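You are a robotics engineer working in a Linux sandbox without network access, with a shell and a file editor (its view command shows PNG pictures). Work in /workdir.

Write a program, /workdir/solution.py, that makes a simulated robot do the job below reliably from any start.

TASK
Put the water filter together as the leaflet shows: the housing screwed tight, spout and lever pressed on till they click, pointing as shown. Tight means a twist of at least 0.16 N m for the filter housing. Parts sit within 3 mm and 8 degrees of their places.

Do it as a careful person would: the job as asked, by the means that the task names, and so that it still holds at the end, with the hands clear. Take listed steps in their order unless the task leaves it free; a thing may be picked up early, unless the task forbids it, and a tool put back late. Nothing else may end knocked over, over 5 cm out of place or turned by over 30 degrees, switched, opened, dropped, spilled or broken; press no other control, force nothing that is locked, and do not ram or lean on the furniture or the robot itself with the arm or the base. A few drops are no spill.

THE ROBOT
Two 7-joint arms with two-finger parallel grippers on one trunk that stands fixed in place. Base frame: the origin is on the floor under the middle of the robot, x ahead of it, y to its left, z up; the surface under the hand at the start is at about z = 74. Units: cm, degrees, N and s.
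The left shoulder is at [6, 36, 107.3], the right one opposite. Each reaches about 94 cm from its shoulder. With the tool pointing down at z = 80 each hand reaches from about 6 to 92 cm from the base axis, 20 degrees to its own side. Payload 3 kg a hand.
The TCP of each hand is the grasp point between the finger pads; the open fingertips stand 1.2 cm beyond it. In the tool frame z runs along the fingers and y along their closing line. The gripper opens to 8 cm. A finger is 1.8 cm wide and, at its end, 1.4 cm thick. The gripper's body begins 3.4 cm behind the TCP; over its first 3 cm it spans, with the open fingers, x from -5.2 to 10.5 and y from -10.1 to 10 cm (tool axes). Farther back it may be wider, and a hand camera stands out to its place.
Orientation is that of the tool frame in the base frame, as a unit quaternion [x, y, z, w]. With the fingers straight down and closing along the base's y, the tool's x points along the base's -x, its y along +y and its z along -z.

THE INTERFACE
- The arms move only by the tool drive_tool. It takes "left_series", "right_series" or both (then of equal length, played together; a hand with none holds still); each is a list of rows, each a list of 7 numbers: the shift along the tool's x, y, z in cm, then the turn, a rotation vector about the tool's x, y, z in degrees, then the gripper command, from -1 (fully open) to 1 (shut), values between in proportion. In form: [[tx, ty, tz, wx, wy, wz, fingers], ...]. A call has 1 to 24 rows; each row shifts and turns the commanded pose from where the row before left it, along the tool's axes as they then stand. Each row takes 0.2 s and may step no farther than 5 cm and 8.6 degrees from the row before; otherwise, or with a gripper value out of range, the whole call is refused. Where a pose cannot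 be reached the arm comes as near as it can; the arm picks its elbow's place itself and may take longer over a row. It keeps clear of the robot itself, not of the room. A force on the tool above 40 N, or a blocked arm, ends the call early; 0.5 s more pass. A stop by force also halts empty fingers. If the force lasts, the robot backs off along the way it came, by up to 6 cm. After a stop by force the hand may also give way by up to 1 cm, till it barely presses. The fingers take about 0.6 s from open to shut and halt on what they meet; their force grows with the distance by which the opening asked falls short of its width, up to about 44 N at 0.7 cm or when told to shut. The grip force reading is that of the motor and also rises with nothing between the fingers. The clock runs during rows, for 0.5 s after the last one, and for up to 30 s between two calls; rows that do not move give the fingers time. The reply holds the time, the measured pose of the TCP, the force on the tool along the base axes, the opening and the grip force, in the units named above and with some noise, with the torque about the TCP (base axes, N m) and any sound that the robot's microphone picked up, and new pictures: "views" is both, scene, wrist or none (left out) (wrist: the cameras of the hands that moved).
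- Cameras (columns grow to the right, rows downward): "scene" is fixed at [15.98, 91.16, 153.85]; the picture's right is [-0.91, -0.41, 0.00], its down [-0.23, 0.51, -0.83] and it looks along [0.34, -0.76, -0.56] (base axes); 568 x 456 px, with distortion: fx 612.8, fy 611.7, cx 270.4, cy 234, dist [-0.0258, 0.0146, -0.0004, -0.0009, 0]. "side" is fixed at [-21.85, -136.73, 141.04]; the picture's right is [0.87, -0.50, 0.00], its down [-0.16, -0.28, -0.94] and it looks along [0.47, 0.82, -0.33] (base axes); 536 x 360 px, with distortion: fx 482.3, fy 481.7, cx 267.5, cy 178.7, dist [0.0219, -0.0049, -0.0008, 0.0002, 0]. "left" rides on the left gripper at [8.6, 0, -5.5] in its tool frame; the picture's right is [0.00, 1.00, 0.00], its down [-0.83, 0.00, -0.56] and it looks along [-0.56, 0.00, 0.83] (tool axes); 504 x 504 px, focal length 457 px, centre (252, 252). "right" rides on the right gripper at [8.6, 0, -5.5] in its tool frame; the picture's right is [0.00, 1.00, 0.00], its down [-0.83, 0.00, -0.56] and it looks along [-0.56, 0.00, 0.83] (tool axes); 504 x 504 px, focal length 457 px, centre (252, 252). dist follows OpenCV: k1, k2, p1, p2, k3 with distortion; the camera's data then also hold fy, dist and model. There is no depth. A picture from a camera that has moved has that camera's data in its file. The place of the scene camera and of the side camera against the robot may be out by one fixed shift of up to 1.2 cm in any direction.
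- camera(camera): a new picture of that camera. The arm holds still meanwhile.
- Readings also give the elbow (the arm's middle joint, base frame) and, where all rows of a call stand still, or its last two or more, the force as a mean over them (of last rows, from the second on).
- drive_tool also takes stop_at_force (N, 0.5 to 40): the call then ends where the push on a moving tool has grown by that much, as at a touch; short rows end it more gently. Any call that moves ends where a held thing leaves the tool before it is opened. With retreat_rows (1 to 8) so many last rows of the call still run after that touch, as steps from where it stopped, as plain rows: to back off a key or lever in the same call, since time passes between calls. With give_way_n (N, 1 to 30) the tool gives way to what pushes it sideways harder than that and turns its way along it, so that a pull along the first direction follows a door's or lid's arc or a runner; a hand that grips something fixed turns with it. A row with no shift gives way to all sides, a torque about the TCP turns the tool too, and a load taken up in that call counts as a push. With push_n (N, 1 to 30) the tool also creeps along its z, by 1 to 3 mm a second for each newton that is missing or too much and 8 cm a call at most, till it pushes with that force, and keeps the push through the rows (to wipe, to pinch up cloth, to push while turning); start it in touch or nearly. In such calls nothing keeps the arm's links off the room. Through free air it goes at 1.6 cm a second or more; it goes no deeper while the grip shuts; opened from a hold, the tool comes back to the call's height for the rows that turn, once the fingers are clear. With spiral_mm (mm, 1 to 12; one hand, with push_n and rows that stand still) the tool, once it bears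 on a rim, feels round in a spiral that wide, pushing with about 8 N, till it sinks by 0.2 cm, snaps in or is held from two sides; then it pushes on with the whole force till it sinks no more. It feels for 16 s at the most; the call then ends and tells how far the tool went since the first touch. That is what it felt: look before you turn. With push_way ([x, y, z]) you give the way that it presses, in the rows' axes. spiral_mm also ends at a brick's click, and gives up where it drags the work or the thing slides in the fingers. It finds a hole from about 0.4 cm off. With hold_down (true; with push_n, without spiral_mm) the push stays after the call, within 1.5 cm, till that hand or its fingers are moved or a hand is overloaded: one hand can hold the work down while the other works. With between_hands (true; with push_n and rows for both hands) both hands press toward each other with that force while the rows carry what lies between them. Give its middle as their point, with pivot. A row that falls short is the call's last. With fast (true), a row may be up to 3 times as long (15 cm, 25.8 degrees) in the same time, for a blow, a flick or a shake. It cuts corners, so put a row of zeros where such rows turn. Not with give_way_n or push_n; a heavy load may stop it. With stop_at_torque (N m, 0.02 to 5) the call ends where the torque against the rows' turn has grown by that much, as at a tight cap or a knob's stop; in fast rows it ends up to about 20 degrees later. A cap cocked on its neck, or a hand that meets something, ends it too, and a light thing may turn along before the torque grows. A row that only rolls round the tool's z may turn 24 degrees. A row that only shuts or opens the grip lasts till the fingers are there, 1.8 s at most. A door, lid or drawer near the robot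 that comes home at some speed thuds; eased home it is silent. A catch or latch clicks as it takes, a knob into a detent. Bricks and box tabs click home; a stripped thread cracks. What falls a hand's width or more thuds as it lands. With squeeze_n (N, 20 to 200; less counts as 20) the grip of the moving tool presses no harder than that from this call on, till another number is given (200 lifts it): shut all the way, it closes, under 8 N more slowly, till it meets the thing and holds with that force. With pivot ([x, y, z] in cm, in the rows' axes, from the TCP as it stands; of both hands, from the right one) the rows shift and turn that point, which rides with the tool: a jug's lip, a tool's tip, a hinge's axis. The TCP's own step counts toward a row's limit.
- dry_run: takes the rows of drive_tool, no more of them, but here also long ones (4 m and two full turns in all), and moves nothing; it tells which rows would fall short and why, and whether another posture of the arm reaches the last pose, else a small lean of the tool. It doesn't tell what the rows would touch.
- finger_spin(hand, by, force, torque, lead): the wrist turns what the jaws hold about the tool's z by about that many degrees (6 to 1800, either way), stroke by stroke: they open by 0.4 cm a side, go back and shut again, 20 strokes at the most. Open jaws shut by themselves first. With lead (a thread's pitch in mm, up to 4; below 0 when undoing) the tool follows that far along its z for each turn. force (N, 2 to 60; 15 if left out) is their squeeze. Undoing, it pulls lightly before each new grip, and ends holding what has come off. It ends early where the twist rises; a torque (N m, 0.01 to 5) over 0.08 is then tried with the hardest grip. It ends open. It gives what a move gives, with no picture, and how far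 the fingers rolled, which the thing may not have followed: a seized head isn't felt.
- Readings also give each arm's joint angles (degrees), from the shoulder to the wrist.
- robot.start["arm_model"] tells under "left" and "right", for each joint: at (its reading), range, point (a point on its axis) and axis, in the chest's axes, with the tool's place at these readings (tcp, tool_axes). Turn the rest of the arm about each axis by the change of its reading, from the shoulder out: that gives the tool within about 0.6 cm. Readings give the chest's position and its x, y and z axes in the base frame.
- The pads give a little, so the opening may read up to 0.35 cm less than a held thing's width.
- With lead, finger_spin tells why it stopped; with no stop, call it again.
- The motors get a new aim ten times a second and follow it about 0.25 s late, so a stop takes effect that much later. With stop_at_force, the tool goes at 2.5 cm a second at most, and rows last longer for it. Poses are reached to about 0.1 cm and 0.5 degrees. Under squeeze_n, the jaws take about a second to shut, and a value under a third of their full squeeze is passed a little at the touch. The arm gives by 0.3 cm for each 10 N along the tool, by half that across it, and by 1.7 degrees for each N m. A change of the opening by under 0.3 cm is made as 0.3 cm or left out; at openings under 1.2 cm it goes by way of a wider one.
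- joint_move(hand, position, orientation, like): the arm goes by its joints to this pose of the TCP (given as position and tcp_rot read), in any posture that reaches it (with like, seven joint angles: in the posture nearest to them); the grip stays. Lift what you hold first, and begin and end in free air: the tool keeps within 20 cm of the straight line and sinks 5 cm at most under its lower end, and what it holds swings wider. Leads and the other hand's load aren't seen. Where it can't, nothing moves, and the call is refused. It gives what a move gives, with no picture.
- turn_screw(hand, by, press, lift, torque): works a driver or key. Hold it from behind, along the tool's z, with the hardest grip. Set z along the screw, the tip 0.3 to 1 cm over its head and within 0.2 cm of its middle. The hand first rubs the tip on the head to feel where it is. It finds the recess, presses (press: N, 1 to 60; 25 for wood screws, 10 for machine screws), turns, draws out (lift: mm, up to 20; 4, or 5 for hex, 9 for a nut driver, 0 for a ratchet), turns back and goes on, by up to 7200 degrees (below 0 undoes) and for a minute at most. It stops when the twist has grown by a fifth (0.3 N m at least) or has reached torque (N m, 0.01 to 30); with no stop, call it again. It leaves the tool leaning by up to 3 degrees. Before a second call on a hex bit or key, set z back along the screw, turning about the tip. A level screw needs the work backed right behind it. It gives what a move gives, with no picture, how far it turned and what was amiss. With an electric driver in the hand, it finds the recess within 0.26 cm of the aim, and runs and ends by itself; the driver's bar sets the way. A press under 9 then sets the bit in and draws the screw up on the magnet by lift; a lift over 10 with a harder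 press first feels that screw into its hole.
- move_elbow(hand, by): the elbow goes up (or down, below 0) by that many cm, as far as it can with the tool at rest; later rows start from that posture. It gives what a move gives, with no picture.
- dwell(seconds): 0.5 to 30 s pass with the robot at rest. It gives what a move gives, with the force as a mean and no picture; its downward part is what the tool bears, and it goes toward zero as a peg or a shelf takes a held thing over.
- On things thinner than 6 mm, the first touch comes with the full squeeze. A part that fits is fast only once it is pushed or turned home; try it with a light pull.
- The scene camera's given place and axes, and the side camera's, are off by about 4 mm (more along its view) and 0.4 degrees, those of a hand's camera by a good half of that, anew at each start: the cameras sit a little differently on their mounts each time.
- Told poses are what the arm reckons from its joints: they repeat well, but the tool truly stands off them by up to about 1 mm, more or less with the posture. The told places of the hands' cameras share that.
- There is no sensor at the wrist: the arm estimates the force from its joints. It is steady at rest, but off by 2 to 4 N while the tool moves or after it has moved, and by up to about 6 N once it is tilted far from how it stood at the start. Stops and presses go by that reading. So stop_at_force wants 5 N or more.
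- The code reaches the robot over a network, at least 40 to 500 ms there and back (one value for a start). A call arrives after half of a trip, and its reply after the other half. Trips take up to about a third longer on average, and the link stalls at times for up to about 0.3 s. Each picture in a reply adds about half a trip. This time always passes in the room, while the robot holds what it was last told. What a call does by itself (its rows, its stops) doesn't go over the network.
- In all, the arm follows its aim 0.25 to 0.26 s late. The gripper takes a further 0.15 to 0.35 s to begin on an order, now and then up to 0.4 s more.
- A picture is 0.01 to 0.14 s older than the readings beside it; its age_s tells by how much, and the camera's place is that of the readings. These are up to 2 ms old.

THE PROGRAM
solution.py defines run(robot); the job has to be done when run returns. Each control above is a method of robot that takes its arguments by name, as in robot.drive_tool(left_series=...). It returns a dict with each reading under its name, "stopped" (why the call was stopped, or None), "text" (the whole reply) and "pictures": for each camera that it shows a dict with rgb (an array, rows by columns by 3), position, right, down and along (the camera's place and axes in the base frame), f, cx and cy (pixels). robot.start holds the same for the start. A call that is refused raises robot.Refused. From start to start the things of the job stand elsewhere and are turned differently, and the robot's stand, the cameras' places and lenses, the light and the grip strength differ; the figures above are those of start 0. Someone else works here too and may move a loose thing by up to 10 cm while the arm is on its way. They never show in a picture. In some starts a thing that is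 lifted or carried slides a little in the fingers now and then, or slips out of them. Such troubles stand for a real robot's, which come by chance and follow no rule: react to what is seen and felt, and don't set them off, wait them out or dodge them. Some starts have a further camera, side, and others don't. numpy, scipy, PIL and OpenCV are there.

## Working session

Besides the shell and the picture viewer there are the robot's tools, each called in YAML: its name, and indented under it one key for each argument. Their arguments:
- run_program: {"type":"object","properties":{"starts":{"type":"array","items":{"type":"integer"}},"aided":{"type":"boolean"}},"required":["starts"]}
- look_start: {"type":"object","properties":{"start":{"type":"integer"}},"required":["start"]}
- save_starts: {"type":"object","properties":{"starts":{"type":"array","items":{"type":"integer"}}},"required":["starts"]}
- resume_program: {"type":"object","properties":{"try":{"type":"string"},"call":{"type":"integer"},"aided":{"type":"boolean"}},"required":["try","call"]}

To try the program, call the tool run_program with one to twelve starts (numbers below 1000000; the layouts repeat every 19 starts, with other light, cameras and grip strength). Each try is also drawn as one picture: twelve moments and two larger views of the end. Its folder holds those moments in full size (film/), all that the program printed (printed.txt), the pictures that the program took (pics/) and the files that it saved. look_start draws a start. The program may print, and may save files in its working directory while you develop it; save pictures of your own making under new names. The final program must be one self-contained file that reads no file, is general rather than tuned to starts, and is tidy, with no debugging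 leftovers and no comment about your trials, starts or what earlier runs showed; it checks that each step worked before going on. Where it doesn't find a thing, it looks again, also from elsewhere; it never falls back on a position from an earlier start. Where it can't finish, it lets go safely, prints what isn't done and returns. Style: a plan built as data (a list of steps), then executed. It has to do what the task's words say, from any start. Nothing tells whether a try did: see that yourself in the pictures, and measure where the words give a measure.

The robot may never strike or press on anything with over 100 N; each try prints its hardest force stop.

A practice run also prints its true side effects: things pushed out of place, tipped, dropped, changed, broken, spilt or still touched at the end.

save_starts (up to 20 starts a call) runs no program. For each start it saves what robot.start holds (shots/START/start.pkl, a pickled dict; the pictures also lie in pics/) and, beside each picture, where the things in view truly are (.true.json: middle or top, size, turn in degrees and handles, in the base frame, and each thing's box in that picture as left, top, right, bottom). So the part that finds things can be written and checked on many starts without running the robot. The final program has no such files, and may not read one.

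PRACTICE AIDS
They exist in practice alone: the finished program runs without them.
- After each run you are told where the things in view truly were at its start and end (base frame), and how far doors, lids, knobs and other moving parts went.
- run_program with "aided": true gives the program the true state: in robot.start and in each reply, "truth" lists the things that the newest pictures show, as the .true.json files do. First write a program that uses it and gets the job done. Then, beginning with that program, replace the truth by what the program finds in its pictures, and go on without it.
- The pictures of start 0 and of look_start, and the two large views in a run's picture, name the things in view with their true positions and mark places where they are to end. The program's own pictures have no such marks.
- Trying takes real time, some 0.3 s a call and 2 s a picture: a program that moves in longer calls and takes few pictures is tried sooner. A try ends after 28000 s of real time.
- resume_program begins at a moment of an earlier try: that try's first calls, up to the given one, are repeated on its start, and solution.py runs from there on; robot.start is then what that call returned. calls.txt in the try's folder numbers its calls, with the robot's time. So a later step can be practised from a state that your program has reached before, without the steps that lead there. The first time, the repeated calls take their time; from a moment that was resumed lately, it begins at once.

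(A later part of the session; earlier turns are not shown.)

```bash
cd /workdir/dev && cat src/d_*.py src/e_*.py src/f_*.py
```

```text
# ---------------------------------------------------------------- the parts, each standing as it does in the filter

TABLE = 74.0
POST, SOCKET, STEM = shift(-3.3, 0), shift(5.2, 1.8), shift(4.5, -2.6)
ARCH = [(2.7 - 2.7 * np.cos(a), 0, 8.6 + 2.7 * np.sin(a)) for a in np.radians(np.arange(0, 181, 15))] + [(5.4, 0, 7.3)]


def rubber_seal(width):
    """The seal, squeezed to a width along its y."""
    return Shape([Solid(1.3, 0, 1.2, "red", bore=0.63, lead_in=0.11, bevel=(0.11, 0.11),
                        at=np.diag([1, width / 2.6, 1, 1]))])


BASE = Shape([
    box((-8.4, -5.3, 0), (8.4, 5.3, 2.6), "pale", corner=4.9, bevel=(0.2, 0.4)),
    Solid(3.1, 2.6, 3.8, "pale", bore=2.75, bevel=(0, 0.13), at=POST),
    Solid(0.6, 2.6, 5.8, "pale", bevel=(0, 0.14), at=POST),
    Solid(1.11, 2.6, 4.6, "pale", bore=0.52, lead_in=0.1, bevel=(0, 0.1), at=SOCKET),
    Solid(0.8, 2.6, 3.1, "pale", bevel=(0, 0.06), at=STEM),
    Solid(0.3, 3.1, 3.97, "pale", bevel=(0, 0.05), at=STEM),
    rod((-3.3, 5.3, 1.2), (-3.3, 7.1, 1.2), 0.3, "pale")])
SEAL = rubber_seal(2.6)
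CARTRIDGE = Shape([Solid(1.7, 0, 7.3, "dark", bore=0.64, lead_in=0.13, bevel=(0.13, 0.13))])
SLEEVE = Shape([Solid(2.51, 0, 8.4, "pale", bore=1.75, lead_in=0.08, bevel=(0.09, 0.09))])
STOPPER = Shape([Solid(0.55, 0, 1.0, "blue"), Solid(2.4, 1.0, 1.35, "blue"),
                 Solid(0.9, 1.35, 2.6, "blue", bevel=(0, 0.1))])
HOUSING = Shape([Solid(3.6, 0, 1.4, "blue", bore=3.19, bevel=(0.08, 0.08)), Solid(3.51, 1.4, 10.6, "glass", bore=3.2),
                 Solid(3.28, 10.6, 11.1, "glass"), Solid(1.92, 11.1, 12.93, "blue")])
SPOUT = Shape([Solid(0.5, 0, 1.6, "chrome"), Solid(0.95, 1.6, 3.1, "chrome"), rod((0, 0, 3.1), ARCH[0], 0.45, "chrome")]
              + [rod(a, b, 0.45, "chrome") for a, b in zip(ARCH, ARCH[1:])])
LEVER = Shape([Solid(1.25, 0, 1.8, "blue", bevel=(0.07, 0.08)),
               box((-0.3, 0.7, 1.0), (0.3, 1.7, 3.35), "blue", corner=0.13, at=turn(X, 90), rims=False)])
STAND = Shape([box((-7, -3, 0), (7, 3, 1.1), "wood")]
              + [Solid(1.3, 1.1, 2.7, "wood", bore=0.6, at=shift(x)) for x in (2.0, -4.3)])
LEAFLET = Shape([box((0, -22, 0), (10, 22, 30.5), "pale", at=turn(Y, 30))], spacing=1.5)

IN_STAND = shift(2.0, 0, 1.37) @ turn(Y, 3)
IN_SOCKET = SOCKET @ shift(z=3.1)


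def resting(shape, *turns):
    """The poses in which a shape lies on the table after each of the turns, its middle over the origin."""
    return [shift(*-carry(pose, shape.middle)[:2], -carry(pose, shape.hull)[:, 2].min()) @ pose for pose in turns]


class Kind(NamedTuple):
    """What a thing looks like and how it can lie. Round things are the same after any turn about their z."""
    name: str
    shape: Shape
    paint: str
    tips: list
    round: bool = False
    thin: bool = False


UPRIGHT, LYING, UPSIDE_DOWN = np.eye(4), turn(Y, 90), turn(Y, 180)
DROOP = 17.0
KINDS = {kind.name: kind for kind in [
    Kind("base", BASE, "pale", [UPRIGHT]),
    Kind("housing", HOUSING, "glass", [LYING, UPRIGHT], True),
    Kind("stand", STAND, "wood", [UPRIGHT]),
    Kind("sleeve", SLEEVE, "pale", [UPRIGHT, LYING], True),
    Kind("cartridge", CARTRIDGE, "dark", [UPRIGHT, LYING], True),
    Kind("stopper", STOPPER, "blue", [UPRIGHT, turn(Y, 27), UPSIDE_DOWN, turn(Y, 141)], True),
    Kind("lever", LEVER, "blue", [UPRIGHT, UPSIDE_DOWN] + [turn(X, DROOP) @ turn(Y, side) for side in (90, -90)]),
    Kind("seal", SEAL, "red", [UPRIGHT, LYING], True),
    Kind("spout", SPOUT, "pale", [turn(X, 93.4), turn(X, -93.4)], thin=True),
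]}


# ---------------------------------------------------------------- pictures

PAINTS = {name: np.uint16(1 << bit) for bit, name in enumerate(
    ["any", "table", "chrome", "red", "wood", "blue", "glass", "pale", "dark"])}


def filled(like, pixels):
    """A mask as large as `like`, with the convex hull of the pixels set."""
    corners = cv2.convexHull(np.rint(np.clip(pixels, -2000, 2000) * 16).astype(np.int32))
    return cv2.fillConvexPoly(np.zeros(like.shape[:2], np.uint8), corners, 1, shift=4)


class View:
    """A picture of a hand camera, with the pose that it was taken from and what of the robot is in the way."""

    def __init__(self, picture, pose, in_front):
        self.rgb, self.focal = picture["rgb"], picture["f"]
        self.centre = np.array([picture["cx"], picture["cy"]]) - 0.5
        self.size = np.array(self.rgb.shape[1::-1])
        self.pose, self.eye, self.in_front = pose, pose[:3, 3], in_front
        self.smooth = cv2.GaussianBlur(self.rgb.astype(np.float32), (0, 0), 0.8)

    def project(self, points):
        p = (points - self.eye) @ self.pose[:3, :3]
        return p[..., :2] / np.maximum(p[..., 2:], 0.1) * self.focal + self.centre

    def faces(self, points):
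        return bool(((points - self.eye) @ self.pose[:3, 2]).max() > 1)

    def shows(self, pixels, margin=0):
        return ((pixels >= margin) & (pixels <= self.size - 1 - margin)).all(-1)

    def scale(self, point):
        """Pixels to the centimetre at a point."""
        return self.focal / max((point - self.eye) @ self.pose[:3, 2], 5.0)

    def sample(self, layer, pixels, border=cv2.BORDER_REPLICATE):
        return cv2.remap(layer, pixels.astype(np.float32), None, cv2.INTER_LINEAR, borderMode=border)

    def silhouette(self, things):
        """Which pixels the things cover."""
        cover = np.zeros(self.rgb.shape[:2], np.uint8)
        for thing in things:
            for solid in thing.shape.solids:
                corners = carry(thing.pose, solid.hull)
                cover |= filled(cover, self.project(corners)) * self.faces(corners)
        return cover > 0

    def paints(self):
        """For each pixel the paints that it may have, as bits. Colours are taken against the wood of the table."""
        tone = np.log(self.smooth + 4)
        red, blue = tone[..., 0] - tone[..., 1], tone[..., 2] - tone[..., 1]
        wood = (red > 0) & (red < 0.3) & (blue > -0.7) & (blue < -0.12) & (red < -0.9 * blue)
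        tone -= np.median(tone[wood], axis=0) if wood.mean() > 0.03 else np.log([150, 130, 100])
        red, cold, light = tone[..., 0] - tone[..., 1], tone[..., 2] - tone[..., 0], tone[..., 1]
        table = (np.abs(cold) < 0.11) & (np.abs(red) < 0.09) & (light > -0.9)
        masks = {"table": table, "chrome": ~table | (np.abs(light) > 0.4),
                 "red": (red > 0.4) & (cold < -0.25) & (cold > -1.25 * red),
                 "wood": (cold < -0.15) & (red > 0.08) & (red < 0.4), "blue": cold > 0.7,
                 "glass": (cold > 0.33) & (light > -0.9), "pale": (cold > 0.11) & (cold < 0.52) & (light > -0.7),
                 "dark": (light < -0.55) & (cold > 0.05) & (cold < 0.7)}
        return sum(mask * PAINTS[name] for name, mask in masks.items())

    def edge_strength(self, pixels, across, reach):
        """How strong an edge runs across each given way, at half pixels from -reach to reach. From 0 to 1."""
        steps = np.arange(-reach - 1, reach + 1.1, 0.5)[:, None]
        sideways = across[:, None, ::-1] * (1, -1)
        line = pixels[:, None] + steps * across[:, None]
        colours = np.mean([self.sample(self.smooth, line + k * sideways) for k in (-1.5, 0.0, 1.5)], axis=0)
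        change = np.linalg.norm(colours[:, 4:] - colours[:, :-4], axis=2) / (colours[:, 2:-2].mean(2) + 40)
        return change ** 2 / (change ** 2 + 0.07 ** 2) * 0.8 + 0.2 * change / (change + 0.5)


# ---------------------------------------------------------------- fitting a shape to the edges in pictures

class Outline:
    """The visible edges of a thing in some views, and how they would move with it about the frame `hinge`."""

    def __init__(self, thing, views, others, hinge, reach):
        self.reach = reach
        rates, strengths = [np.zeros((0, 6))], [np.zeros((0, 4 * reach + 1))]
        for view in views:
            points, ways = thing.shape.edges(carry(inverse(thing.pose), view.eye))
            points, ways = carry(thing.pose, points), ways @ thing.pose[:3, :3].T
            seen = view.shows(view.project(points), 3)
            for blocker in others + view.in_front:
                seen[seen] = ~blocker.hides(points[seen], view.eye)
            if not seen.any():
                continue
            points, ways = points[seen], ways[seen]
            pixels = view.project(points)
            across = unit(view.project(points + 0.01 * ways) - pixels)[:, ::-1] * (1, -1)
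            axes = hinge[:3, :3].T
            flows = list(axes) + [np.radians(np.cross(axis, points - hinge[:3, 3])) for axis in axes]
            rates.append(np.column_stack([((view.project(points + 0.01 * flow) - pixels) * across).sum(1) / 0.01
                                          for flow in flows]))
            strengths.append(view.edge_strength(pixels, across, reach))
        self.rates, strength = np.vstack(rates), np.vstack(strengths)
        self.count = len(self.rates)
        before, here, after = strength[:, :-2], strength[:, 1:-1], strength[:, 2:]
        self.peaks = np.where((here > before) & (here >= after), here, 0.0)
        self.places = (np.arange(1 - 2 * reach, 2 * reach)
                       + np.clip((before - after) / np.minimum(2 * (before + after - 2 * here), -1e-9), -1, 1)) / 2

    def search(self, doubt):
        """The change, out of a grid over the three most doubtful ways, that lays most edges on edges."""
        sway = doubt * np.sqrt(np.mean(self.rates ** 2, axis=0))
        ways = [k for k in np.argsort(-sway)[:3] if sway[k] > 0.7]
        counts = [int(np.clip(2 * sway[k], 2, 9)) for k in ways]
        changes = np.zeros((int(np.prod([2 * n + 1 for n in counts])), 6))
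        changes[:, ways] = list(itertools.product(*[np.linspace(-2.5, 2.5, 2 * n + 1) for n in counts]))
        blur = max([1.0] + [1.5 * sway[k] / n for k, n in zip(ways, counts)])
        bell = np.exp(-0.5 * (np.arange(-int(5 * blur), int(5 * blur) + 1) / (2 * blur)) ** 2)
        worth = np.max([w * np.roll(self.peaks, k - len(bell) // 2, 1) for k, w in enumerate(bell)], axis=0)
        some = np.arange(0, self.count, self.count // 400 + 1)
        bins = np.rint(2 * (changes * doubt) @ self.rates[some].T).astype(int) + 2 * self.reach - 1
        score = worth[some, np.clip(bins, 0, worth.shape[1] - 1)].mean(1) - 0.004 * (changes ** 2).sum(1)
        return changes[score.argmax()] * doubt

    def nearest(self, change, slack):
        """For each point after the change: the pixels to its likeliest edge, and how much that counts."""
        misses = self.places - (self.rates @ change)[:, None]
        worth = self.peaks / (1 + (misses / slack) ** 2)
        pick = np.arange(self.count), worth.argmax(1)
        return misses[pick], worth[pick] / (1 + (misses[pick] / slack) ** 2)

    def settle(self, doubt, so_far, slack):
        """The change that weighs the edges against the pose first believed, which lies `so_far` behind."""
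        change, belief = np.zeros(6), np.diag(doubt ** -2.0)
        for wide in (2.0, 1.5, 1.0, 1.0):
            misses, weights = self.nearest(change, wide * slack)
            weighted = self.rates.T * weights * min(1.0, 60 / self.count)
            change += np.linalg.solve(weighted @ self.rates + belief, weighted @ misses - belief @ (so_far + change))
        return change


def fit(thing, views, others, doubt, hinge=None, solid=True):
    """Lay the thing on the pictures' edges. Gives it, and the share of its visible edges that the pictures bear out.

    `doubt` is how far it may be off, along (cm) and about (degrees) the axes of `hinge`.
    """
    hinge = frame(thing.middle) if hinge is None else hinge
    doubt, total = np.maximum(doubt, 1e-4), np.zeros(6)
    slack = 1.0 if len(views) == 1 else 1.8
    size = np.linalg.norm(thing.hull - hinge[:3, 3], axis=1).max()
    sway = max(doubt[:3].max(), np.radians(doubt[3:].max()) * size) * max(view.scale(thing.middle) for view in views)
    now = thing
    for search in (1.0, 0.25, 0.0, 0.0):
        outline = Outline(now, views, others + [now] * solid, hinge, int(min(3 * search * sway, 90)) + 6)
        if outline.count < 12:
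            return thing, 0.0
        total += outline.search(search * doubt) if search else outline.settle(doubt, total, slack)
        now = thing.moved(hinge @ frame(total[:3]) @ turn(total[3:], 1) @ inverse(hinge))
    return now, float(outline.nearest(np.zeros(6), 2 * slack)[1].mean())


# ---------------------------------------------------------------- finding things

CELL = 0.5
GROUND = np.stack(np.meshgrid(spread(15, 110, CELL), spread(-75, 75, CELL), [TABLE], indexing="ij"), -1)[:, :, 0]
ON_TABLE = np.array([0.4, 0.4, 0.02, 0.1, 0.1, 4.0])
TUMBLED = np.array([0.4, 0.4, 0.15, 2.0, 2.0, 4.0])
TRAYS = {BASE: PAINTS["red"] | PAINTS["blue"], STAND: PAINTS["red"] | PAINTS["blue"] | PAINTS["pale"]}


def blurred(layer, width):
    return cv2.GaussianBlur(layer.astype(np.float32), (0, 0), width / CELL)


def around(point, radius):
    """The cells near a point."""
    return np.linalg.norm((GROUND - point)[..., :2], axis=2) < radius


def right_way_up(lever, view):
    """The lever, turned over if its upper face does not show as it should: only the underside has a hole."""
    hub, upright = LEVER.solids[0], lean(lever.pose) < 90
    face = carry(lever.pose, hub.ring(0.75, hub.high if upright else hub.low))
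    shades = view.sample(view.smooth, view.project(np.array([[face.mean(0), *face]])))[0].sum(1)
    if abs(lever.pose[2, 2]) > 0.9 and upright == (shades[0] < 0.6 * np.median(shades)):
        return Thing(LEVER, lever.pose @ shift(z=hub.high) @ UPSIDE_DOWN)
    return lever


def settled(thing, trays):
    """The thing as it comes to rest on the table and on the trays under it."""
    middle, points = thing.middle, thing.skin
    columns = np.repeat(points[:, None], 40, axis=1)
    columns[..., 2] = TABLE + np.linspace(0, 3.9, 40)
    tops = [np.where(tray.gap(columns) < -0.25, columns[..., 2] + 0.3, TABLE).max(1) for tray in trays]
    lifts = np.max(tops + [np.full(len(points), TABLE)], axis=0) - points[:, 2]
    slopes = np.array(list(itertools.product(np.linspace(-0.4, 0.4, 33), repeat=2)))
    rises = (lifts - slopes @ (points - middle)[:, :2].T).max(1)
    best = np.argmin(rises + 0.05 * np.linalg.norm(slopes, axis=1))
    tip = turn(np.cross([*slopes[best], 0], Z), np.degrees(1))
    return thing.moved(frame(middle + rises[best] * Z) @ tip @ frame(-middle))


class Search:
    """Looks through some views for things, leaving out the pixels that known things account for."""

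    def __init__(self, views, known):
        self.views, self.known = views, []
        self.codes = [np.where(view.silhouette(view.in_front), 0, view.paints | PAINTS["any"]) for view in views]
        self.account_for(*known)

    def account_for(self, *things):
        """Leave out the pixels of the things, except for paints that must be of something that lies on them."""
        self.known += things
        for (view, codes), thing in itertools.product(zip(self.views, self.codes), things):
            codes[view.silhouette([thing])] &= TRAYS.get(thing.shape, 0)

    def from_above(self, paint, height):
        """For each cell, at a height over the table: in how many views it has the paint, and how many show it."""
        counts = 0
        for view, codes in zip(self.views, self.codes):
            layers = np.float32(np.dstack([codes & PAINTS[paint], codes & (PAINTS[paint] | PAINTS["any"])]) > 0)
            counts = counts + view.sample(layers, view.project(GROUND + height * Z), cv2.BORDER_CONSTANT)
        return counts[..., 0], counts[..., 1]

    def likeness(self, thing, offsets=np.zeros((1, 3))):
        """At each offset: the share of the silhouette with the right paint, less the share of its halo with it."""
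        breadth = np.prod(np.sort(np.ptp(thing.shape.hull, axis=0))[:2])
        grain, tally = np.clip(breadth / 80, 0.2, 0.5), np.zeros((4, len(offsets)))
        halo = int(round(0.7 / grain))
        for view, codes in zip(self.views, self.codes):
            corners, step = view.project(thing.hull), grain * view.scale(thing.middle)
            if not view.shows(corners, -10).any() or np.ptp(corners) > 1500:
                continue
            low = corners.min(0) - (halo + 1) * step
            wanted = np.zeros(np.ceil(np.ptp(corners, axis=0)[::-1] / step).astype(int) + 2 * halo + 3, np.uint16)
            holes = np.zeros_like(wanted)
            for solid in thing.shape.solids:
                cover = filled(holes, (view.project(carry(thing.pose, solid.hull)) - low) / step)
                wanted |= cover * PAINTS[solid.paint]
                if solid.bore and solid.paint == "pale":
                    holes |= filled(holes, (view.project(carry(thing.pose, solid.mouth)) - low) / step)
            around = (cv2.dilate(wanted, np.ones((2 * halo + 1,) * 2)) > 0) & (wanted == 0)
            shifts = view.project(thing.middle + offsets) - view.project(thing.middle)
            for row, cells in ((0, (wanted > 0) & (holes == 0)), (2, around)):
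                pixels = low + np.argwhere(cells)[:, ::-1] * step + shifts[:, None]
                seen = cv2.remap(codes, pixels.astype(np.float32), None, cv2.INTER_NEAREST)
                paint = np.bitwise_or.reduce(wanted, axis=None) if row else wanted[cells]
                counts = np.count_nonzero([seen & paint, seen & (paint | PAINTS["any"])], axis=2)
                tally[row:row + 2] += counts * grain ** 2
        return tally[0] / np.maximum(tally[1], 0.3 * breadth) - 0.7 * tally[2] / (tally[3] + 0.3)

    def spots(self, kind, rest, area):
        """The few places in the area with a patch of the kind's paint and size."""
        hull = carry(rest, kind.shape.hull)
        width = np.sqrt(np.prod(np.ptp(hull[:, :2], axis=0))) / 2
        painted, shown = self.from_above(kind.paint, hull[:, 2].max() * 0.55)
        share = [blurred(painted, w) / (blurred(shown, w) + 0.1) for w in (0.7 * width, 1.7 * width)]
        patch = share[0] - share[1]
        peaks = np.argwhere((patch == cv2.dilate(patch, np.ones((7, 7)))) & (patch > 0.08) & (shown > 0.9) & area)
        return [GROUND[i, j] for i, j in peaks[np.argsort(-patch[tuple(peaks.T)])][:8]]

    def patches(self, kind, rest, area):
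        """For each spot and yaw, the best likeness near the spot and the thing that has it."""
        reach = 1.0 + np.ptp(carry(rest, kind.shape.hull)[:, :2], axis=0).max() / 5
        offsets = np.array(list(itertools.product(*[np.linspace(-reach, reach, 11)] * 2, [0])))
        yaws = [0] if kind.round and abs(rest[2, 2]) > 0.99 else range(0, 360, 15)
        for spot, yaw in itertools.product(self.spots(kind, rest, area), yaws):
            thing = Thing(kind.shape, frame(spot) @ turn(Z, yaw) @ rest)
            scores = self.likeness(thing, offsets)
            yield scores.max(), thing.moved(frame(offsets[scores.argmax()]))

    def streaks(self, kind, rest, area):
        """For each yaw, how well the outline of a thin thing lies on a streak of its paint at best, and the thing."""
        layers = [painted / (shown + 0.1) for painted, shown in (self.from_above(kind.paint, z) for z in (0.6, 1.8))]
        for share, yaw in itertools.product(layers, range(0, 360, 8)):
            thing, outline = Thing(kind.shape, turn(Z, yaw) @ rest), np.zeros((41, 41), np.uint8)
            outline[tuple(np.rint(thing.skin[:, :2] / CELL + 20).astype(int).T)] = 1
            halo = cv2.dilate(outline, np.ones((5, 5))) - outline
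            match = cv2.filter2D(share, -1, outline / outline.sum() - halo / halo.sum()) * area
            yield 1.6 * match.max(), thing.moved(frame(GROUND[np.unravel_index(match.argmax(), match.shape)]))

    def judge(self, thing, doubt=ON_TABLE, hinge=None):
        """Fit the thing to the edges. Gives a score, which is about 1.5 for a true find, and the thing."""
        thing, support = fit(thing, self.views, self.known, doubt, hinge)
        return self.likeness(thing)[0] + support, thing

    def judge_at_rest(self, thing):
        """Judge a thing that lies on the table, or wholly or partly on a tray."""
        trays = [other for other in self.known if other.shape in TRAYS]
        score, thing = self.judge(thing)
        if any(tray.gap(thing.skin).min() < -0.3 for tray in trays):
            for _ in range(2):
                score, thing = self.judge(settled(thing, trays), TUMBLED)
        return score, thing

    def judge_turn(self, thing):
        """Judge a thing whose place is known well after small turns about the vertical, and take the best."""
        hinge = frame(thing.pose[:3, 3])
        turned = [thing.moved(hinge @ turn(Z, yaw) @ inverse(hinge)) for yaw in (-8, -4, 0, 4, 8)]
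        return max([self.judge(guess, np.array([0.05, 0.05, 0.02, 0.2, 0.2, 1.5])) for guess in turned], key=first)

    def find(self, kind, area):
        """The score and the place of the likeliest thing of this kind in the area."""
        judged = [(0.0, None)]
        for number, rest in enumerate(resting(kind.shape, *kind.tips)):
            guesses = (self.streaks if kind.thin else self.patches)(kind, rest, area)
            for likeness, guess in sorted(guesses, key=first)[::-1][:4]:
                if likeness > max(0.3, max(judged, key=first)[0] - 1.0):
                    score, thing = self.judge_at_rest(guess)
                    judged.append((score - 0.08 * (number > 0), thing))
        return max(judged, key=first)

    def table_top(self):
        """The cells within the edges of the table."""
        wood, shown = self.from_above("table", 0)
        sure = cv2.morphologyEx((wood > 0.75 * shown + 0.1).astype(np.uint8), cv2.MORPH_OPEN, np.ones((5, 5)))
        _, labels, stats, _ = cv2.connectedComponentsWithStats(sure)
        wood = np.isin(labels, 1 + np.flatnonzero(stats[1:, cv2.CC_STAT_AREA] * CELL ** 2 > 200))
        return np.outer(wood.any(1), wood.any(0))

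    def clutter(self, top):
        """Points of what else may stand on the table: where no view sees through to the wood."""
        points = []
        for height in (1.5, 3.5, 5.0):
            wood, shown = self.from_above("table", height)
            hidden = (wood < 0.3) & (shown > 0.7) & top
            taken = cv2.morphologyEx(hidden.astype(np.uint8), cv2.MORPH_OPEN, np.ones((4, 4)))
            points.append(GROUND[::3, ::3][taken[::3, ::3] > 0] + height * Z)
        return np.vstack(points)

    def leaflets(self, top):
        """The leaflets: paper that rises behind a long straight foot on the table top."""
        (table, shown), (paper, _) = self.from_above("table", 0), self.from_above("pale", 0)
        table, paper = [(layer / (shown + 1e-3)).astype(np.float32) for layer in (table, paper)]
        foot = np.roll(table * top, 2, 0) * np.roll(paper, -2, 0) * np.roll(paper, -6, 0)
        foot -= 0.5 * np.roll(table, -2, 0) + 0.5 * np.roll(table, -6, 0)
        yaws, steps, lengths = range(-14, 15), spread(-21, 21, CELL), []
        for yaw in yaws:
            line = np.zeros((len(steps),) * 2, np.float32)
            cells = carry(turn(Z, yaw), np.outer(steps, Y))[:, :2] / CELL + len(steps) // 2
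            np.add.at(line, tuple(np.rint(cells).astype(int).T), CELL)
            lengths.append(cv2.filter2D(foot, -1, line, borderType=cv2.BORDER_CONSTANT) - 0.03 * abs(yaw))
        lengths, found = np.array(lengths), []
        while lengths.max() > 7:
            k, i, j = np.unravel_index(lengths.argmax(), lengths.shape)
            found.append(Thing(LEAFLET, frame(GROUND[i, j]) @ turn(Z, yaws[k])))
            lengths[:, :, max(j - len(steps), 0):j + len(steps)] = 0
        return found
```

```bash
cd /workdir/dev && cat src/g_*.py src/h_*.py
```

```text
# ---------------------------------------------------------------- one arm


class Trouble(Exception):
    """Something did not go as it should. The step may be tried again."""


class Blocked(Trouble):
    """An arm did not get where it should."""


class Dropped(Trouble):
    """What the hand held has left it."""


class Arm:
    """One arm with its gripper and camera.

    `aim` is where the tool is taken to be, `load` what it holds (in the tool frame) and `grip` how it took that.
    """

    def __init__(self, robot, side):
        start = robot.start
        chest = frame(start["chest position"], np.array(start["chest axes"]).T)
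        self.robot, self.side, self.chain = robot, side, Chain(start["arm_model"][side], chest)
        self.park = shift(38, 52 if side == "left" else -52, TABLE + 34) @ DOWN
        self.mount, self.mount_support = CAMERA, 0.7
        self.opening, self.load, self.grip, self.clicked = 8.0, None, None, False
        self.read(start)
        self.aim = self.pose

    def read(self, reply):
        def reading(name):
            return np.array(reply[f"{self.side}_{name}"], float)

        self.pose = frame(reading("position"), Rotation.from_quat(reading("tcp_rot")).as_matrix())
        self.joints, self.width = reading("joint angles"), float(reading("width"))
        self.clicked |= any(sound in str(reply.get("heard")) for sound in ("snap", "click"))
        stopped = reply.get("stopped")
        if self.load and (self.width < self.opening + 0.05 or "left the tool" in str(stopped)):
            self.aim = self.pose
            raise Dropped(f"a part slipped out of the {self.side} hand")
        return stopped

    def order(self, control, **arguments):
        """Make a call that moves the arm. Gives the reason if it was refused or stopped early."""
        try:
            return self.read(control(**arguments))
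        except self.robot.Refused as refusal:
            return str(refusal)

    @property
    def held(self):
        return self.load.moved(self.aim)

    @property
    def bodies(self):
        return hand(self.width) + [self.load] * bool(self.load)

    def play(self, path, **options):
        """Go through the poses. Gives the reason if the robot stopped early."""
        for begin in range(0, len(path), 24):
            rows = []
            for pose in path[begin:begin + 24]:
                step = (inverse(self.aim) @ pose)[:3, 3]
                rows.append(np.r_[step, rotation_between(self.aim, pose), 1 - self.opening / 4].tolist())
                self.aim = pose
            stopped = self.order(self.robot.drive_tool, **{f"{self.side}_series": rows}, **options)
            if stopped or "push_n" in options:
                self.aim = self.pose
            if stopped:
                return stopped
        return None

    def follow(self, path):
        """Go through the poses in free air."""
        stopped = self.play(path)
        if stopped or distance(self.pose, self.aim) > 1.5 or angle(self.pose, self.aim) > 4:
            self.aim = self.pose
            raise Blocked(f"the {self.side} arm fell short: {stopped or 'out of reach'}")

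    def line(self, goal, stride=4.0):
        self.follow(between(self.aim, goal, stride=stride))

    def feel_to(self, goal, force, last_stride=0.2):
        """Go straight to the goal, slowly at the end, and stop at a touch. Gives the centimetres still to go."""
        path = between(self.aim, goal, stride=last_stride, swing=2.0)
        quick = max(len(path) - int(1.2 / last_stride), 0)
        self.play(path[:quick][::-2][::-1] + path[quick:], stop_at_force=force)
        if distance(self.aim, self.pose) > 0.25:
            self.ease_off()
        return distance(self.pose, goal)

    def feel_for_hole(self):
        """From a touch on a rim, circle with a light push downward till the load sinks in."""
        self.play([self.aim] * 3, push_n=8, spiral_mm=3, push_way=(-self.aim[2, :3]).tolist())

    def roll(self, degrees, stride, wait=0, **options):
        """Turn about the tool's z, after some rows at rest."""
        turns = [self.aim @ turn(Z, part) for part in spread(0, degrees, stride)[1:]]
        return self.play([self.aim] * wait + turns, **options)

    def roll_room(self, way):
        """Degrees that the wrist can still roll about the tool's z, forward (1) or back (-1)."""
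        rising = way * self.chain.axes[6] @ self.chain.tool[:3, 2] > 0
        return self.chain.high[6] - self.joints[6] if rising else self.joints[6] - self.chain.low[6]

    def ease_off(self):
        """Take back the part of a push that is still bent into the arm."""
        self.play([at_level(self.aim, max(self.aim[2, 3], self.pose[2, 3]))])

    def jaws(self, opening):
        self.opening = float(np.clip(opening, 0, 8))
        self.play([self.aim])

    def close_on(self, name, squeeze=9.0):
        """Shut the jaws by `squeeze` beyond the width of the grip, and check that they meet the part."""
        self.jaws(self.grip.width - squeeze)
        if not max(self.grip.width - 0.45, self.opening + 0.06) < self.width < self.grip.width + 0.25:
            raise Trouble(f"the fingers closed to {self.width:.1f} cm, not on the {name}")

    def let_go(self):
        self.load = None
        self.jaws(self.grip.opening)

    def reaches(self, goal):
        return self.chain.postures([goal])[1][0] > 4

    def jump(self, goal, joints):
        """Go by the joints, into the given posture."""
        stopped = self.order(self.robot.joint_move, hand=self.side, position=goal[:3, 3].tolist(), like=joints.tolist(),
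                             orientation=Rotation.from_matrix(goal[:3, :3]).as_quat().tolist())
        self.aim = self.pose
        if stopped:
            raise Blocked(f"the {self.side} arm fell short: {stopped}")

    def look(self):
        """Take a picture. The finger pads in it tell how the camera really sits on its mount."""
        picture = self.robot.camera(camera=self.side)["pictures"][self.side]
        axes = Rotation.from_matrix(np.array([picture[name] for name in ("right", "down", "along")]).T)
        self.aim = frame(picture["position"], axes.as_matrix()) @ inverse(CAMERA)
        fingers = Thing(Fingers(self.width), np.eye(4))
        if not self.load and self.mount_support < 0.86:
            doubt = np.array([0.17, 0.17, 0.3, 0.03, 0.03, 0.15])
            seen, support = fit(fingers, [View(picture, CAMERA, [])], [], doubt, CAMERA, solid=False)
            if support > self.mount_support:
                self.mount, self.mount_support = inverse(seen.pose) @ CAMERA, support
        return View(picture, self.aim @ self.mount, [fingers.moved(self.aim)])


# ---------------------------------------------------------------- choosing grips and ways

LOOK_FROM = 7.0
CRUISE = TABLE + 23.0


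class Room:
    """What stands on the table: known things, and clutter of which only the rough bulk is known.

    The things count as smaller by `leeway`. `shunned` lists arms with tool poses at which something went wrong.
    """

    def __init__(self, things, clutter, shunned, leeway):
        self.things, self.clutter, self.shunned, self.leeway = things, clutter, shunned, leeway
        self.points = np.vstack([np.zeros((0, 3))] + [thing.skin for thing in things])

    @staticmethod
    def least_gaps(points, poses, bodies):
        gaps = np.full(len(poses), 3.0)
        for body in bodies:
            low, high = body.shape.hull.min(0) - 3, body.shape.hull.max(0) + 3
            for k, pose in enumerate(poses):
                local = carry(inverse(pose @ body.pose), points)
                local = local[((local > low) & (local < high)).all(1)]
                if len(local):
                    gaps[k] = min(gaps[k], body.shape.gap(local).min())
        return gaps

    def clearance(self, poses, bodies):
        """How near the bodies, which ride with the tool, come to a known thing at each pose; 3 cm at the most."""
        places = np.reshape(poses, (-1, 4, 4))[:, :3, 3]
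        low, high = places.min(0, initial=999) - 32, places.max(0, initial=-999) + 32
        near = ((self.points > low) & (self.points < high)).all(1)
        return self.least_gaps(self.points[near], poses, bodies) + self.leeway

    def mishaps(self, arm, tools):
        """How often something went wrong for the arm near each of the tool poses. Other turns count less."""
        return sum((np.linalg.norm(tools[:, :3, 3] - pose[:3, 3], axis=1) < 3)
                   * np.where(np.einsum("kij,ij->k", tools[:, :3, :3], pose[:3, :3]) > 2.6, 1.0, 0.3)
                   for other, pose in self.shunned if other is arm)

    def arm_clearance(self, chain, joints):
        balls = chain.balls(joints)
        gaps = [thing.gap(balls) for thing in self.things if thing.shape is LEAFLET] + [balls[..., 2] - TABLE - 6]
        return np.min(gaps, axis=(0, 2)) - 6.0


def lowest(poses, bodies):
    """The height of the lowest point of the bodies at each pose."""
    poses = np.reshape(poses, (-1, 4, 4))
    return (poses[:, 2, :3] @ np.vstack([body.hull for body in bodies]).T).min(1) + poses[:, 2, 3]


def way_across(chain, start, end, joints):
    """Poses and postures that lead from start to end within the joints' ranges, by the shorter turn if it can be."""
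    short = spin_between(start, end)
    for spin in (short, short - 360 * np.sign(short)):
        path = between(start, end, spin, stride=1.5, swing=3.75)
        postures, spare = chain.follow(path, joints)
        if spare[2:].min(initial=9) > 2:
            return path, postures
    return None, None


def is_clear(poses, bodies, room, margin):
    """At which of the poses the bodies keep the margin from the table and the things on it."""
    return ((lowest(poses, bodies) > TABLE + 1.5 * margin) & (room.clearance(poses, bodies) > margin)
            & (room.least_gaps(room.clutter, poses, bodies) > margin - 1))


def sagging(path, ends, bodies, room):
    """The level path, let down with gentle slopes wherever there is room under it, at its ends to the heights given."""
    path, sag = np.array(path), np.zeros(len(path))
    for depth in range(1, 25):
        deeper = sag == depth - 1
        if deeper.any():
            sag[deeper] += is_clear(shift(z=-depth) @ path[deeper], bodies, room, 2.1)
    sag[[0, -1]] = np.minimum(sag[[0, -1]], path[0, 2, 3] - np.array(ends))
    apart = np.abs(np.subtract.outer(range(len(path)), range(len(path))))
    sag = (sag + 1.5 * np.maximum(apart - 1, 0)).min(1)
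    return [raised(pose, -depth) for pose, depth in zip(path, sag)]


def way_by_rows(arm, goal, room):
    """Poses that lead to the goal low over the table, rising only where the things on the way require it."""
    ends = arm.aim[2, 3], goal[2, 3]
    for height in range(0, 22, 2):
        start, end = [at_level(pose, max(ends) + height) for pose in (arm.aim, goal)]
        across, postures = way_across(arm.chain, start, end, arm.joints)
        if across is None or not is_clear([start] * (height > 0) + across[:-1], arm.bodies, room, 1.0).all():
            continue
        low = sagging([start] + across, ends, arm.bodies, room)
        for path in (low, [start] + across):
            postures, spare = arm.chain.follow(path, arm.joints)
            if spare[3:].min(initial=9) > 2 and room.arm_clearance(arm.chain, postures).min() > 1:
                return between(arm.aim, path[0], stride=3) + path[:0:-2][::-1] + between(path[-1], goal, stride=3)
    return None


def way_up(chain, pose, joints, bodies, level, straighten):
    """Poses that lift the bodies to a level and turn the tool toward pointing down, as far as the arm can do so.

    Gives them with the last posture.
    """
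    top = raised(pose, max(level - lowest(pose, bodies)[0], 0))
    axis = np.cross(top[:3, 2], -Z)
    turned = frame(top[:3, 3], (turn(unit(axis), straighten * (180 - lean(top))) @ top)[:3, :3])
    path = [pose] + between(pose, top) * (distance(pose, top) > 0.5) + between(top, turned) * (angle(top, turned) > 5)
    postures, spare = chain.follow(path, joints)
    count = 1 + np.cumprod(spare[1:] > 0).sum()
    return path[:count], postures[count - 1]


def way_by_joints(arm, goal, room):
    """Poses that lead up from the tool and down to the goal, and the posture to swing into between them."""
    bodies, posture, ways = arm.bodies, arm.chain.postures([goal])[0][0], []
    for level, straighten in itertools.product(CRUISE + np.arange(0, 21, 4), (0.0, 0.6)):
        up, start = way_up(arm.chain, arm.aim, arm.joints, bodies, level, straighten)
        down, end = way_up(arm.chain, goal, posture, bodies, level, straighten)
        sweep = np.linspace(start, end, 24)
        tools = arm.chain.forward(sweep)[0]
        margin = min(room.clearance(tools[1:-1], bodies).min() - 2.5, room.arm_clearance(arm.chain, sweep).min() - 1,
                     lowest(tools, bodies).min() - TABLE - 12)
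        ways.append((margin, (up[1:], down[::-1], end)))
        if margin > 0:
            break
    return max(ways, key=first)[1]


class Grip(NamedTuple):
    """A way to hold a part: the tool's pose in the part's frame, and the part's width between the pads."""
    tool: np.ndarray
    width: float
    for_seating: bool
    cost: float
    slack: float = 1.8
    back_out: float = 0.0

    @property
    def opening(self):
        return min(self.width + self.slack, 8.0)


def grips(shape, height, width, spins=(0,), tilts=(0,), for_seating=True, cost=0.0, depth=PAD_MIDDLE, axis=UPRIGHT):
    """The grips at a height on the z of the frame `axis`, `depth` beyond the TCP, that leave the part room."""
    found = []
    for spin, tilt in itertools.product(spins, tilts):
        tool = axis @ shift(z=height) @ turn(Z, spin) @ DOWN @ turn(Y, tilt) @ shift(z=-depth)
        skin = carry(inverse(tool), shape.skin)
        if PALM.gap(skin).min() > 0.25 and Fingers(width + 0.3).gap(skin).min() > 0.04:
            found.append(Grip(tool, width, for_seating, cost + abs(tilt) / 60))
    return found


class Reach:
    """How well each arm can hold a part at a pose: by each grip, and in each of the part's equal positions."""

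    def __init__(self, arms, pose, equals, grips, room):
        self.places = np.array([pose @ equal for equal in equals])
        tools = np.array([self.places @ grip.tool for grip in grips]).reshape(-1, 4, 4)
        openings = np.repeat([grip.opening for grip in grips], len(equals))
        gaps = np.minimum(lowest(tools, hand(8)[:1]) - TABLE - 0.3, 2.0)
        for opening in set(openings):
            gaps[(openings == opening) & (lowest(tools, hand(opening)[1:]) < TABLE - 0.2)] = -1
        postures = {arm: self.postures(arm.chain, tools, gaps > 0.3, room) for arm in arms}
        gaps[np.max([spare for _, spare in postures.values()], axis=0) < 5] = -1
        crowding = np.zeros(len(tools))
        for opening, height in itertools.product(set(openings), (0, 3, 6)):
            some = (openings == opening) & (gaps > 0.3)
            gaps[some] = np.minimum(gaps[some], room.clearance(shift(z=height) @ tools[some], hand(opening)))
            if height == 0:
                crowding[some] = np.clip(1 - Room.least_gaps(room.clutter, tools[some], hand(opening)), 0, 2)
        self.worth, self.joints = {}, {}
        for arm, (joints, spare) in postures.items():
            worth = np.minimum(spare, 30) / 30 + np.sqrt(np.maximum(gaps, 0)) * 1.5 - crowding
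            mishaps = room.mishaps(arm, tools)
            worth -= np.abs(joints[:, [2, 4]]).sum(1) / 200 + mishaps
            usable = (spare >= 5) & (gaps > 0.3) & (mishaps < 2)
            self.worth[arm] = np.where(usable, worth, -np.inf).reshape(len(grips), -1)
            self.joints[arm] = joints.reshape(len(grips), -1, 7)

    @staticmethod
    def postures(chain, tools, some, room):
        """The postures for some of the tool poses, and the degrees that they have to spare there and just above.

        Reaching far across, toward where the other arm is parked, counts as having little to spare.
        """
        joints, spare = np.zeros((len(tools), 7)), np.full(len(tools), -90.0)
        if some.any():
            joints[some], there = chain.postures(tools[some])
            above = chain.solve(shift(z=LOOK_FROM) @ tools[some], joints[some], 4)[1]
            outward = np.sign(chain.shoulder[1]) * np.c_[tools[some, 1, 3], chain.balls(joints[some])[:, 0, 1]]
            across = 3 * (outward + (35, 27.5)).min(1)
            spare[some] = np.where(room.arm_clearance(chain, joints[some]) > 1, np.min([there, above, across], 0), -90)
        return joints, spare

    def by_grip(self):
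        return np.max([worth.max(1) for worth in self.worth.values()], axis=0)


class Hold:
    """The reach of a part that an arm holds already."""

    def __init__(self, arm):
        self.places = np.array([arm.held.pose])
        self.worth, self.joints = {arm: np.zeros((1, 1))}, {arm: arm.joints[None, None]}


class Leg(NamedTuple):
    """One carry: the part's pose as it is taken and as it is put down, and whether that is on its seat."""
    worth: float
    arm: Arm
    grip: Grip
    start: np.ndarray
    end: np.ndarray
    to_seat: bool = False


def best_leg(start, end, grips):
    """The best carry between two reaches that needs no change of posture on the way, or None."""
    legs = []
    likeness = np.einsum("sij,eij->se", start.places[:, :3, :3], end.places[:, :3, :3])
    turning = np.degrees(np.arccos(np.clip((likeness - 1) / 2, -1, 1)))
    for arm in start.worth:
        swing = np.abs(start.joints[arm][:, :, None] - end.joints[arm][:, None]).max(-1)
        worth = start.worth[arm][:, :, None] + end.worth[arm][:, None] - swing / 300 - turning / 250
        worth -= np.array([grip.cost for grip in grips])[:, None, None]
        ranked = np.argsort(-worth, axis=None)[:np.isfinite(worth).sum()]
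        for rank in np.unique(np.geomspace(1, len(ranked), 12).astype(int)) if len(ranked) else []:
            g, s, e = np.unravel_index(ranked[rank - 1], worth.shape)
            legs.append((worth[g, s, e], arm, grips[g], start.places[s], end.places[e], start.joints[arm][g, s]))
    for *leg, joints in sorted(legs, key=first, reverse=True):
        leg = Leg(*leg)
        tools = [place @ leg.grip.tool for place in (leg.start, leg.end)]
        level = max(tool[2, 3] for tool in tools) + LOOK_FROM
        if way_across(leg.arm.chain, *[at_level(tool, level) for tool in tools], joints)[0]:
            return leg
    return None


def best_few(grips, worth, count=10):
    order = np.argsort(-(worth - [grip.cost for grip in grips]))
    order = order[np.isfinite(worth[order])]
    return [grips[k] for k in order[::len(order) // count + 1]]


def plan_leg(arms, step, pose, seat, stops, room):
    """The next carry of a part: to its seat if one grip serves both ends, else to a stop for a new grip, else None.

    If the seat is more than one stop away, the stop is that which leaves the part most upright and open to most grips.
    """
    def reach(at, grips):
        return Reach(arms, at, step.equals, grips, room)

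    seating = [grip for grip in step.grips if grip.for_seating]
    seating = [grip for grip, worth in zip(seating, reach(seat, seating).by_grip()) if np.isfinite(worth)]
    if not seating:
        return None
    at_seat = reach(seat, seating)
    holder = next((arm for arm in arms if arm.load), None)
    if holder:
        taking, at_start = [holder.grip._replace(tool=inverse(holder.load.pose))], Hold(holder)
        direct = holder.grip.for_seating and best_leg(at_start, reach(seat, taking), taking)
    else:
        direct = best_leg(reach(pose, seating), at_seat, seating)
    if direct:
        return direct._replace(to_seat=True)
    if not holder:
        taking = best_few(step.grips, reach(pose, step.grips).by_grip())
        if not taking:
            return None
        at_start = reach(pose, taking)
    seating = best_few(seating, at_seat.by_grip())
    spares = [grip for grip in step.grips if not grip.for_seating]
    at_seat, routes, detours = reach(seat, seating), [], []
    for _, alike in itertools.groupby(stops, key=lambda stop: round(lean(stop))):
        for stop in alike:
            leg = best_leg(at_start, reach(stop, taking), taking)
            last = leg and best_leg(reach(stop, seating), at_seat, seating)
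            if last:
                routes.append((leg.worth + last.worth - distance(pose, stop) / 40, leg))
            elif leg and distance(pose, stop) > 5:
                detours.append((np.isfinite(reach(stop, spares).by_grip()).sum() + leg.worth / 10, leg))
            if len(routes) == 6:
                break
        if routes or detours:
            return max(routes or detours, key=first)[1]
    return None
```

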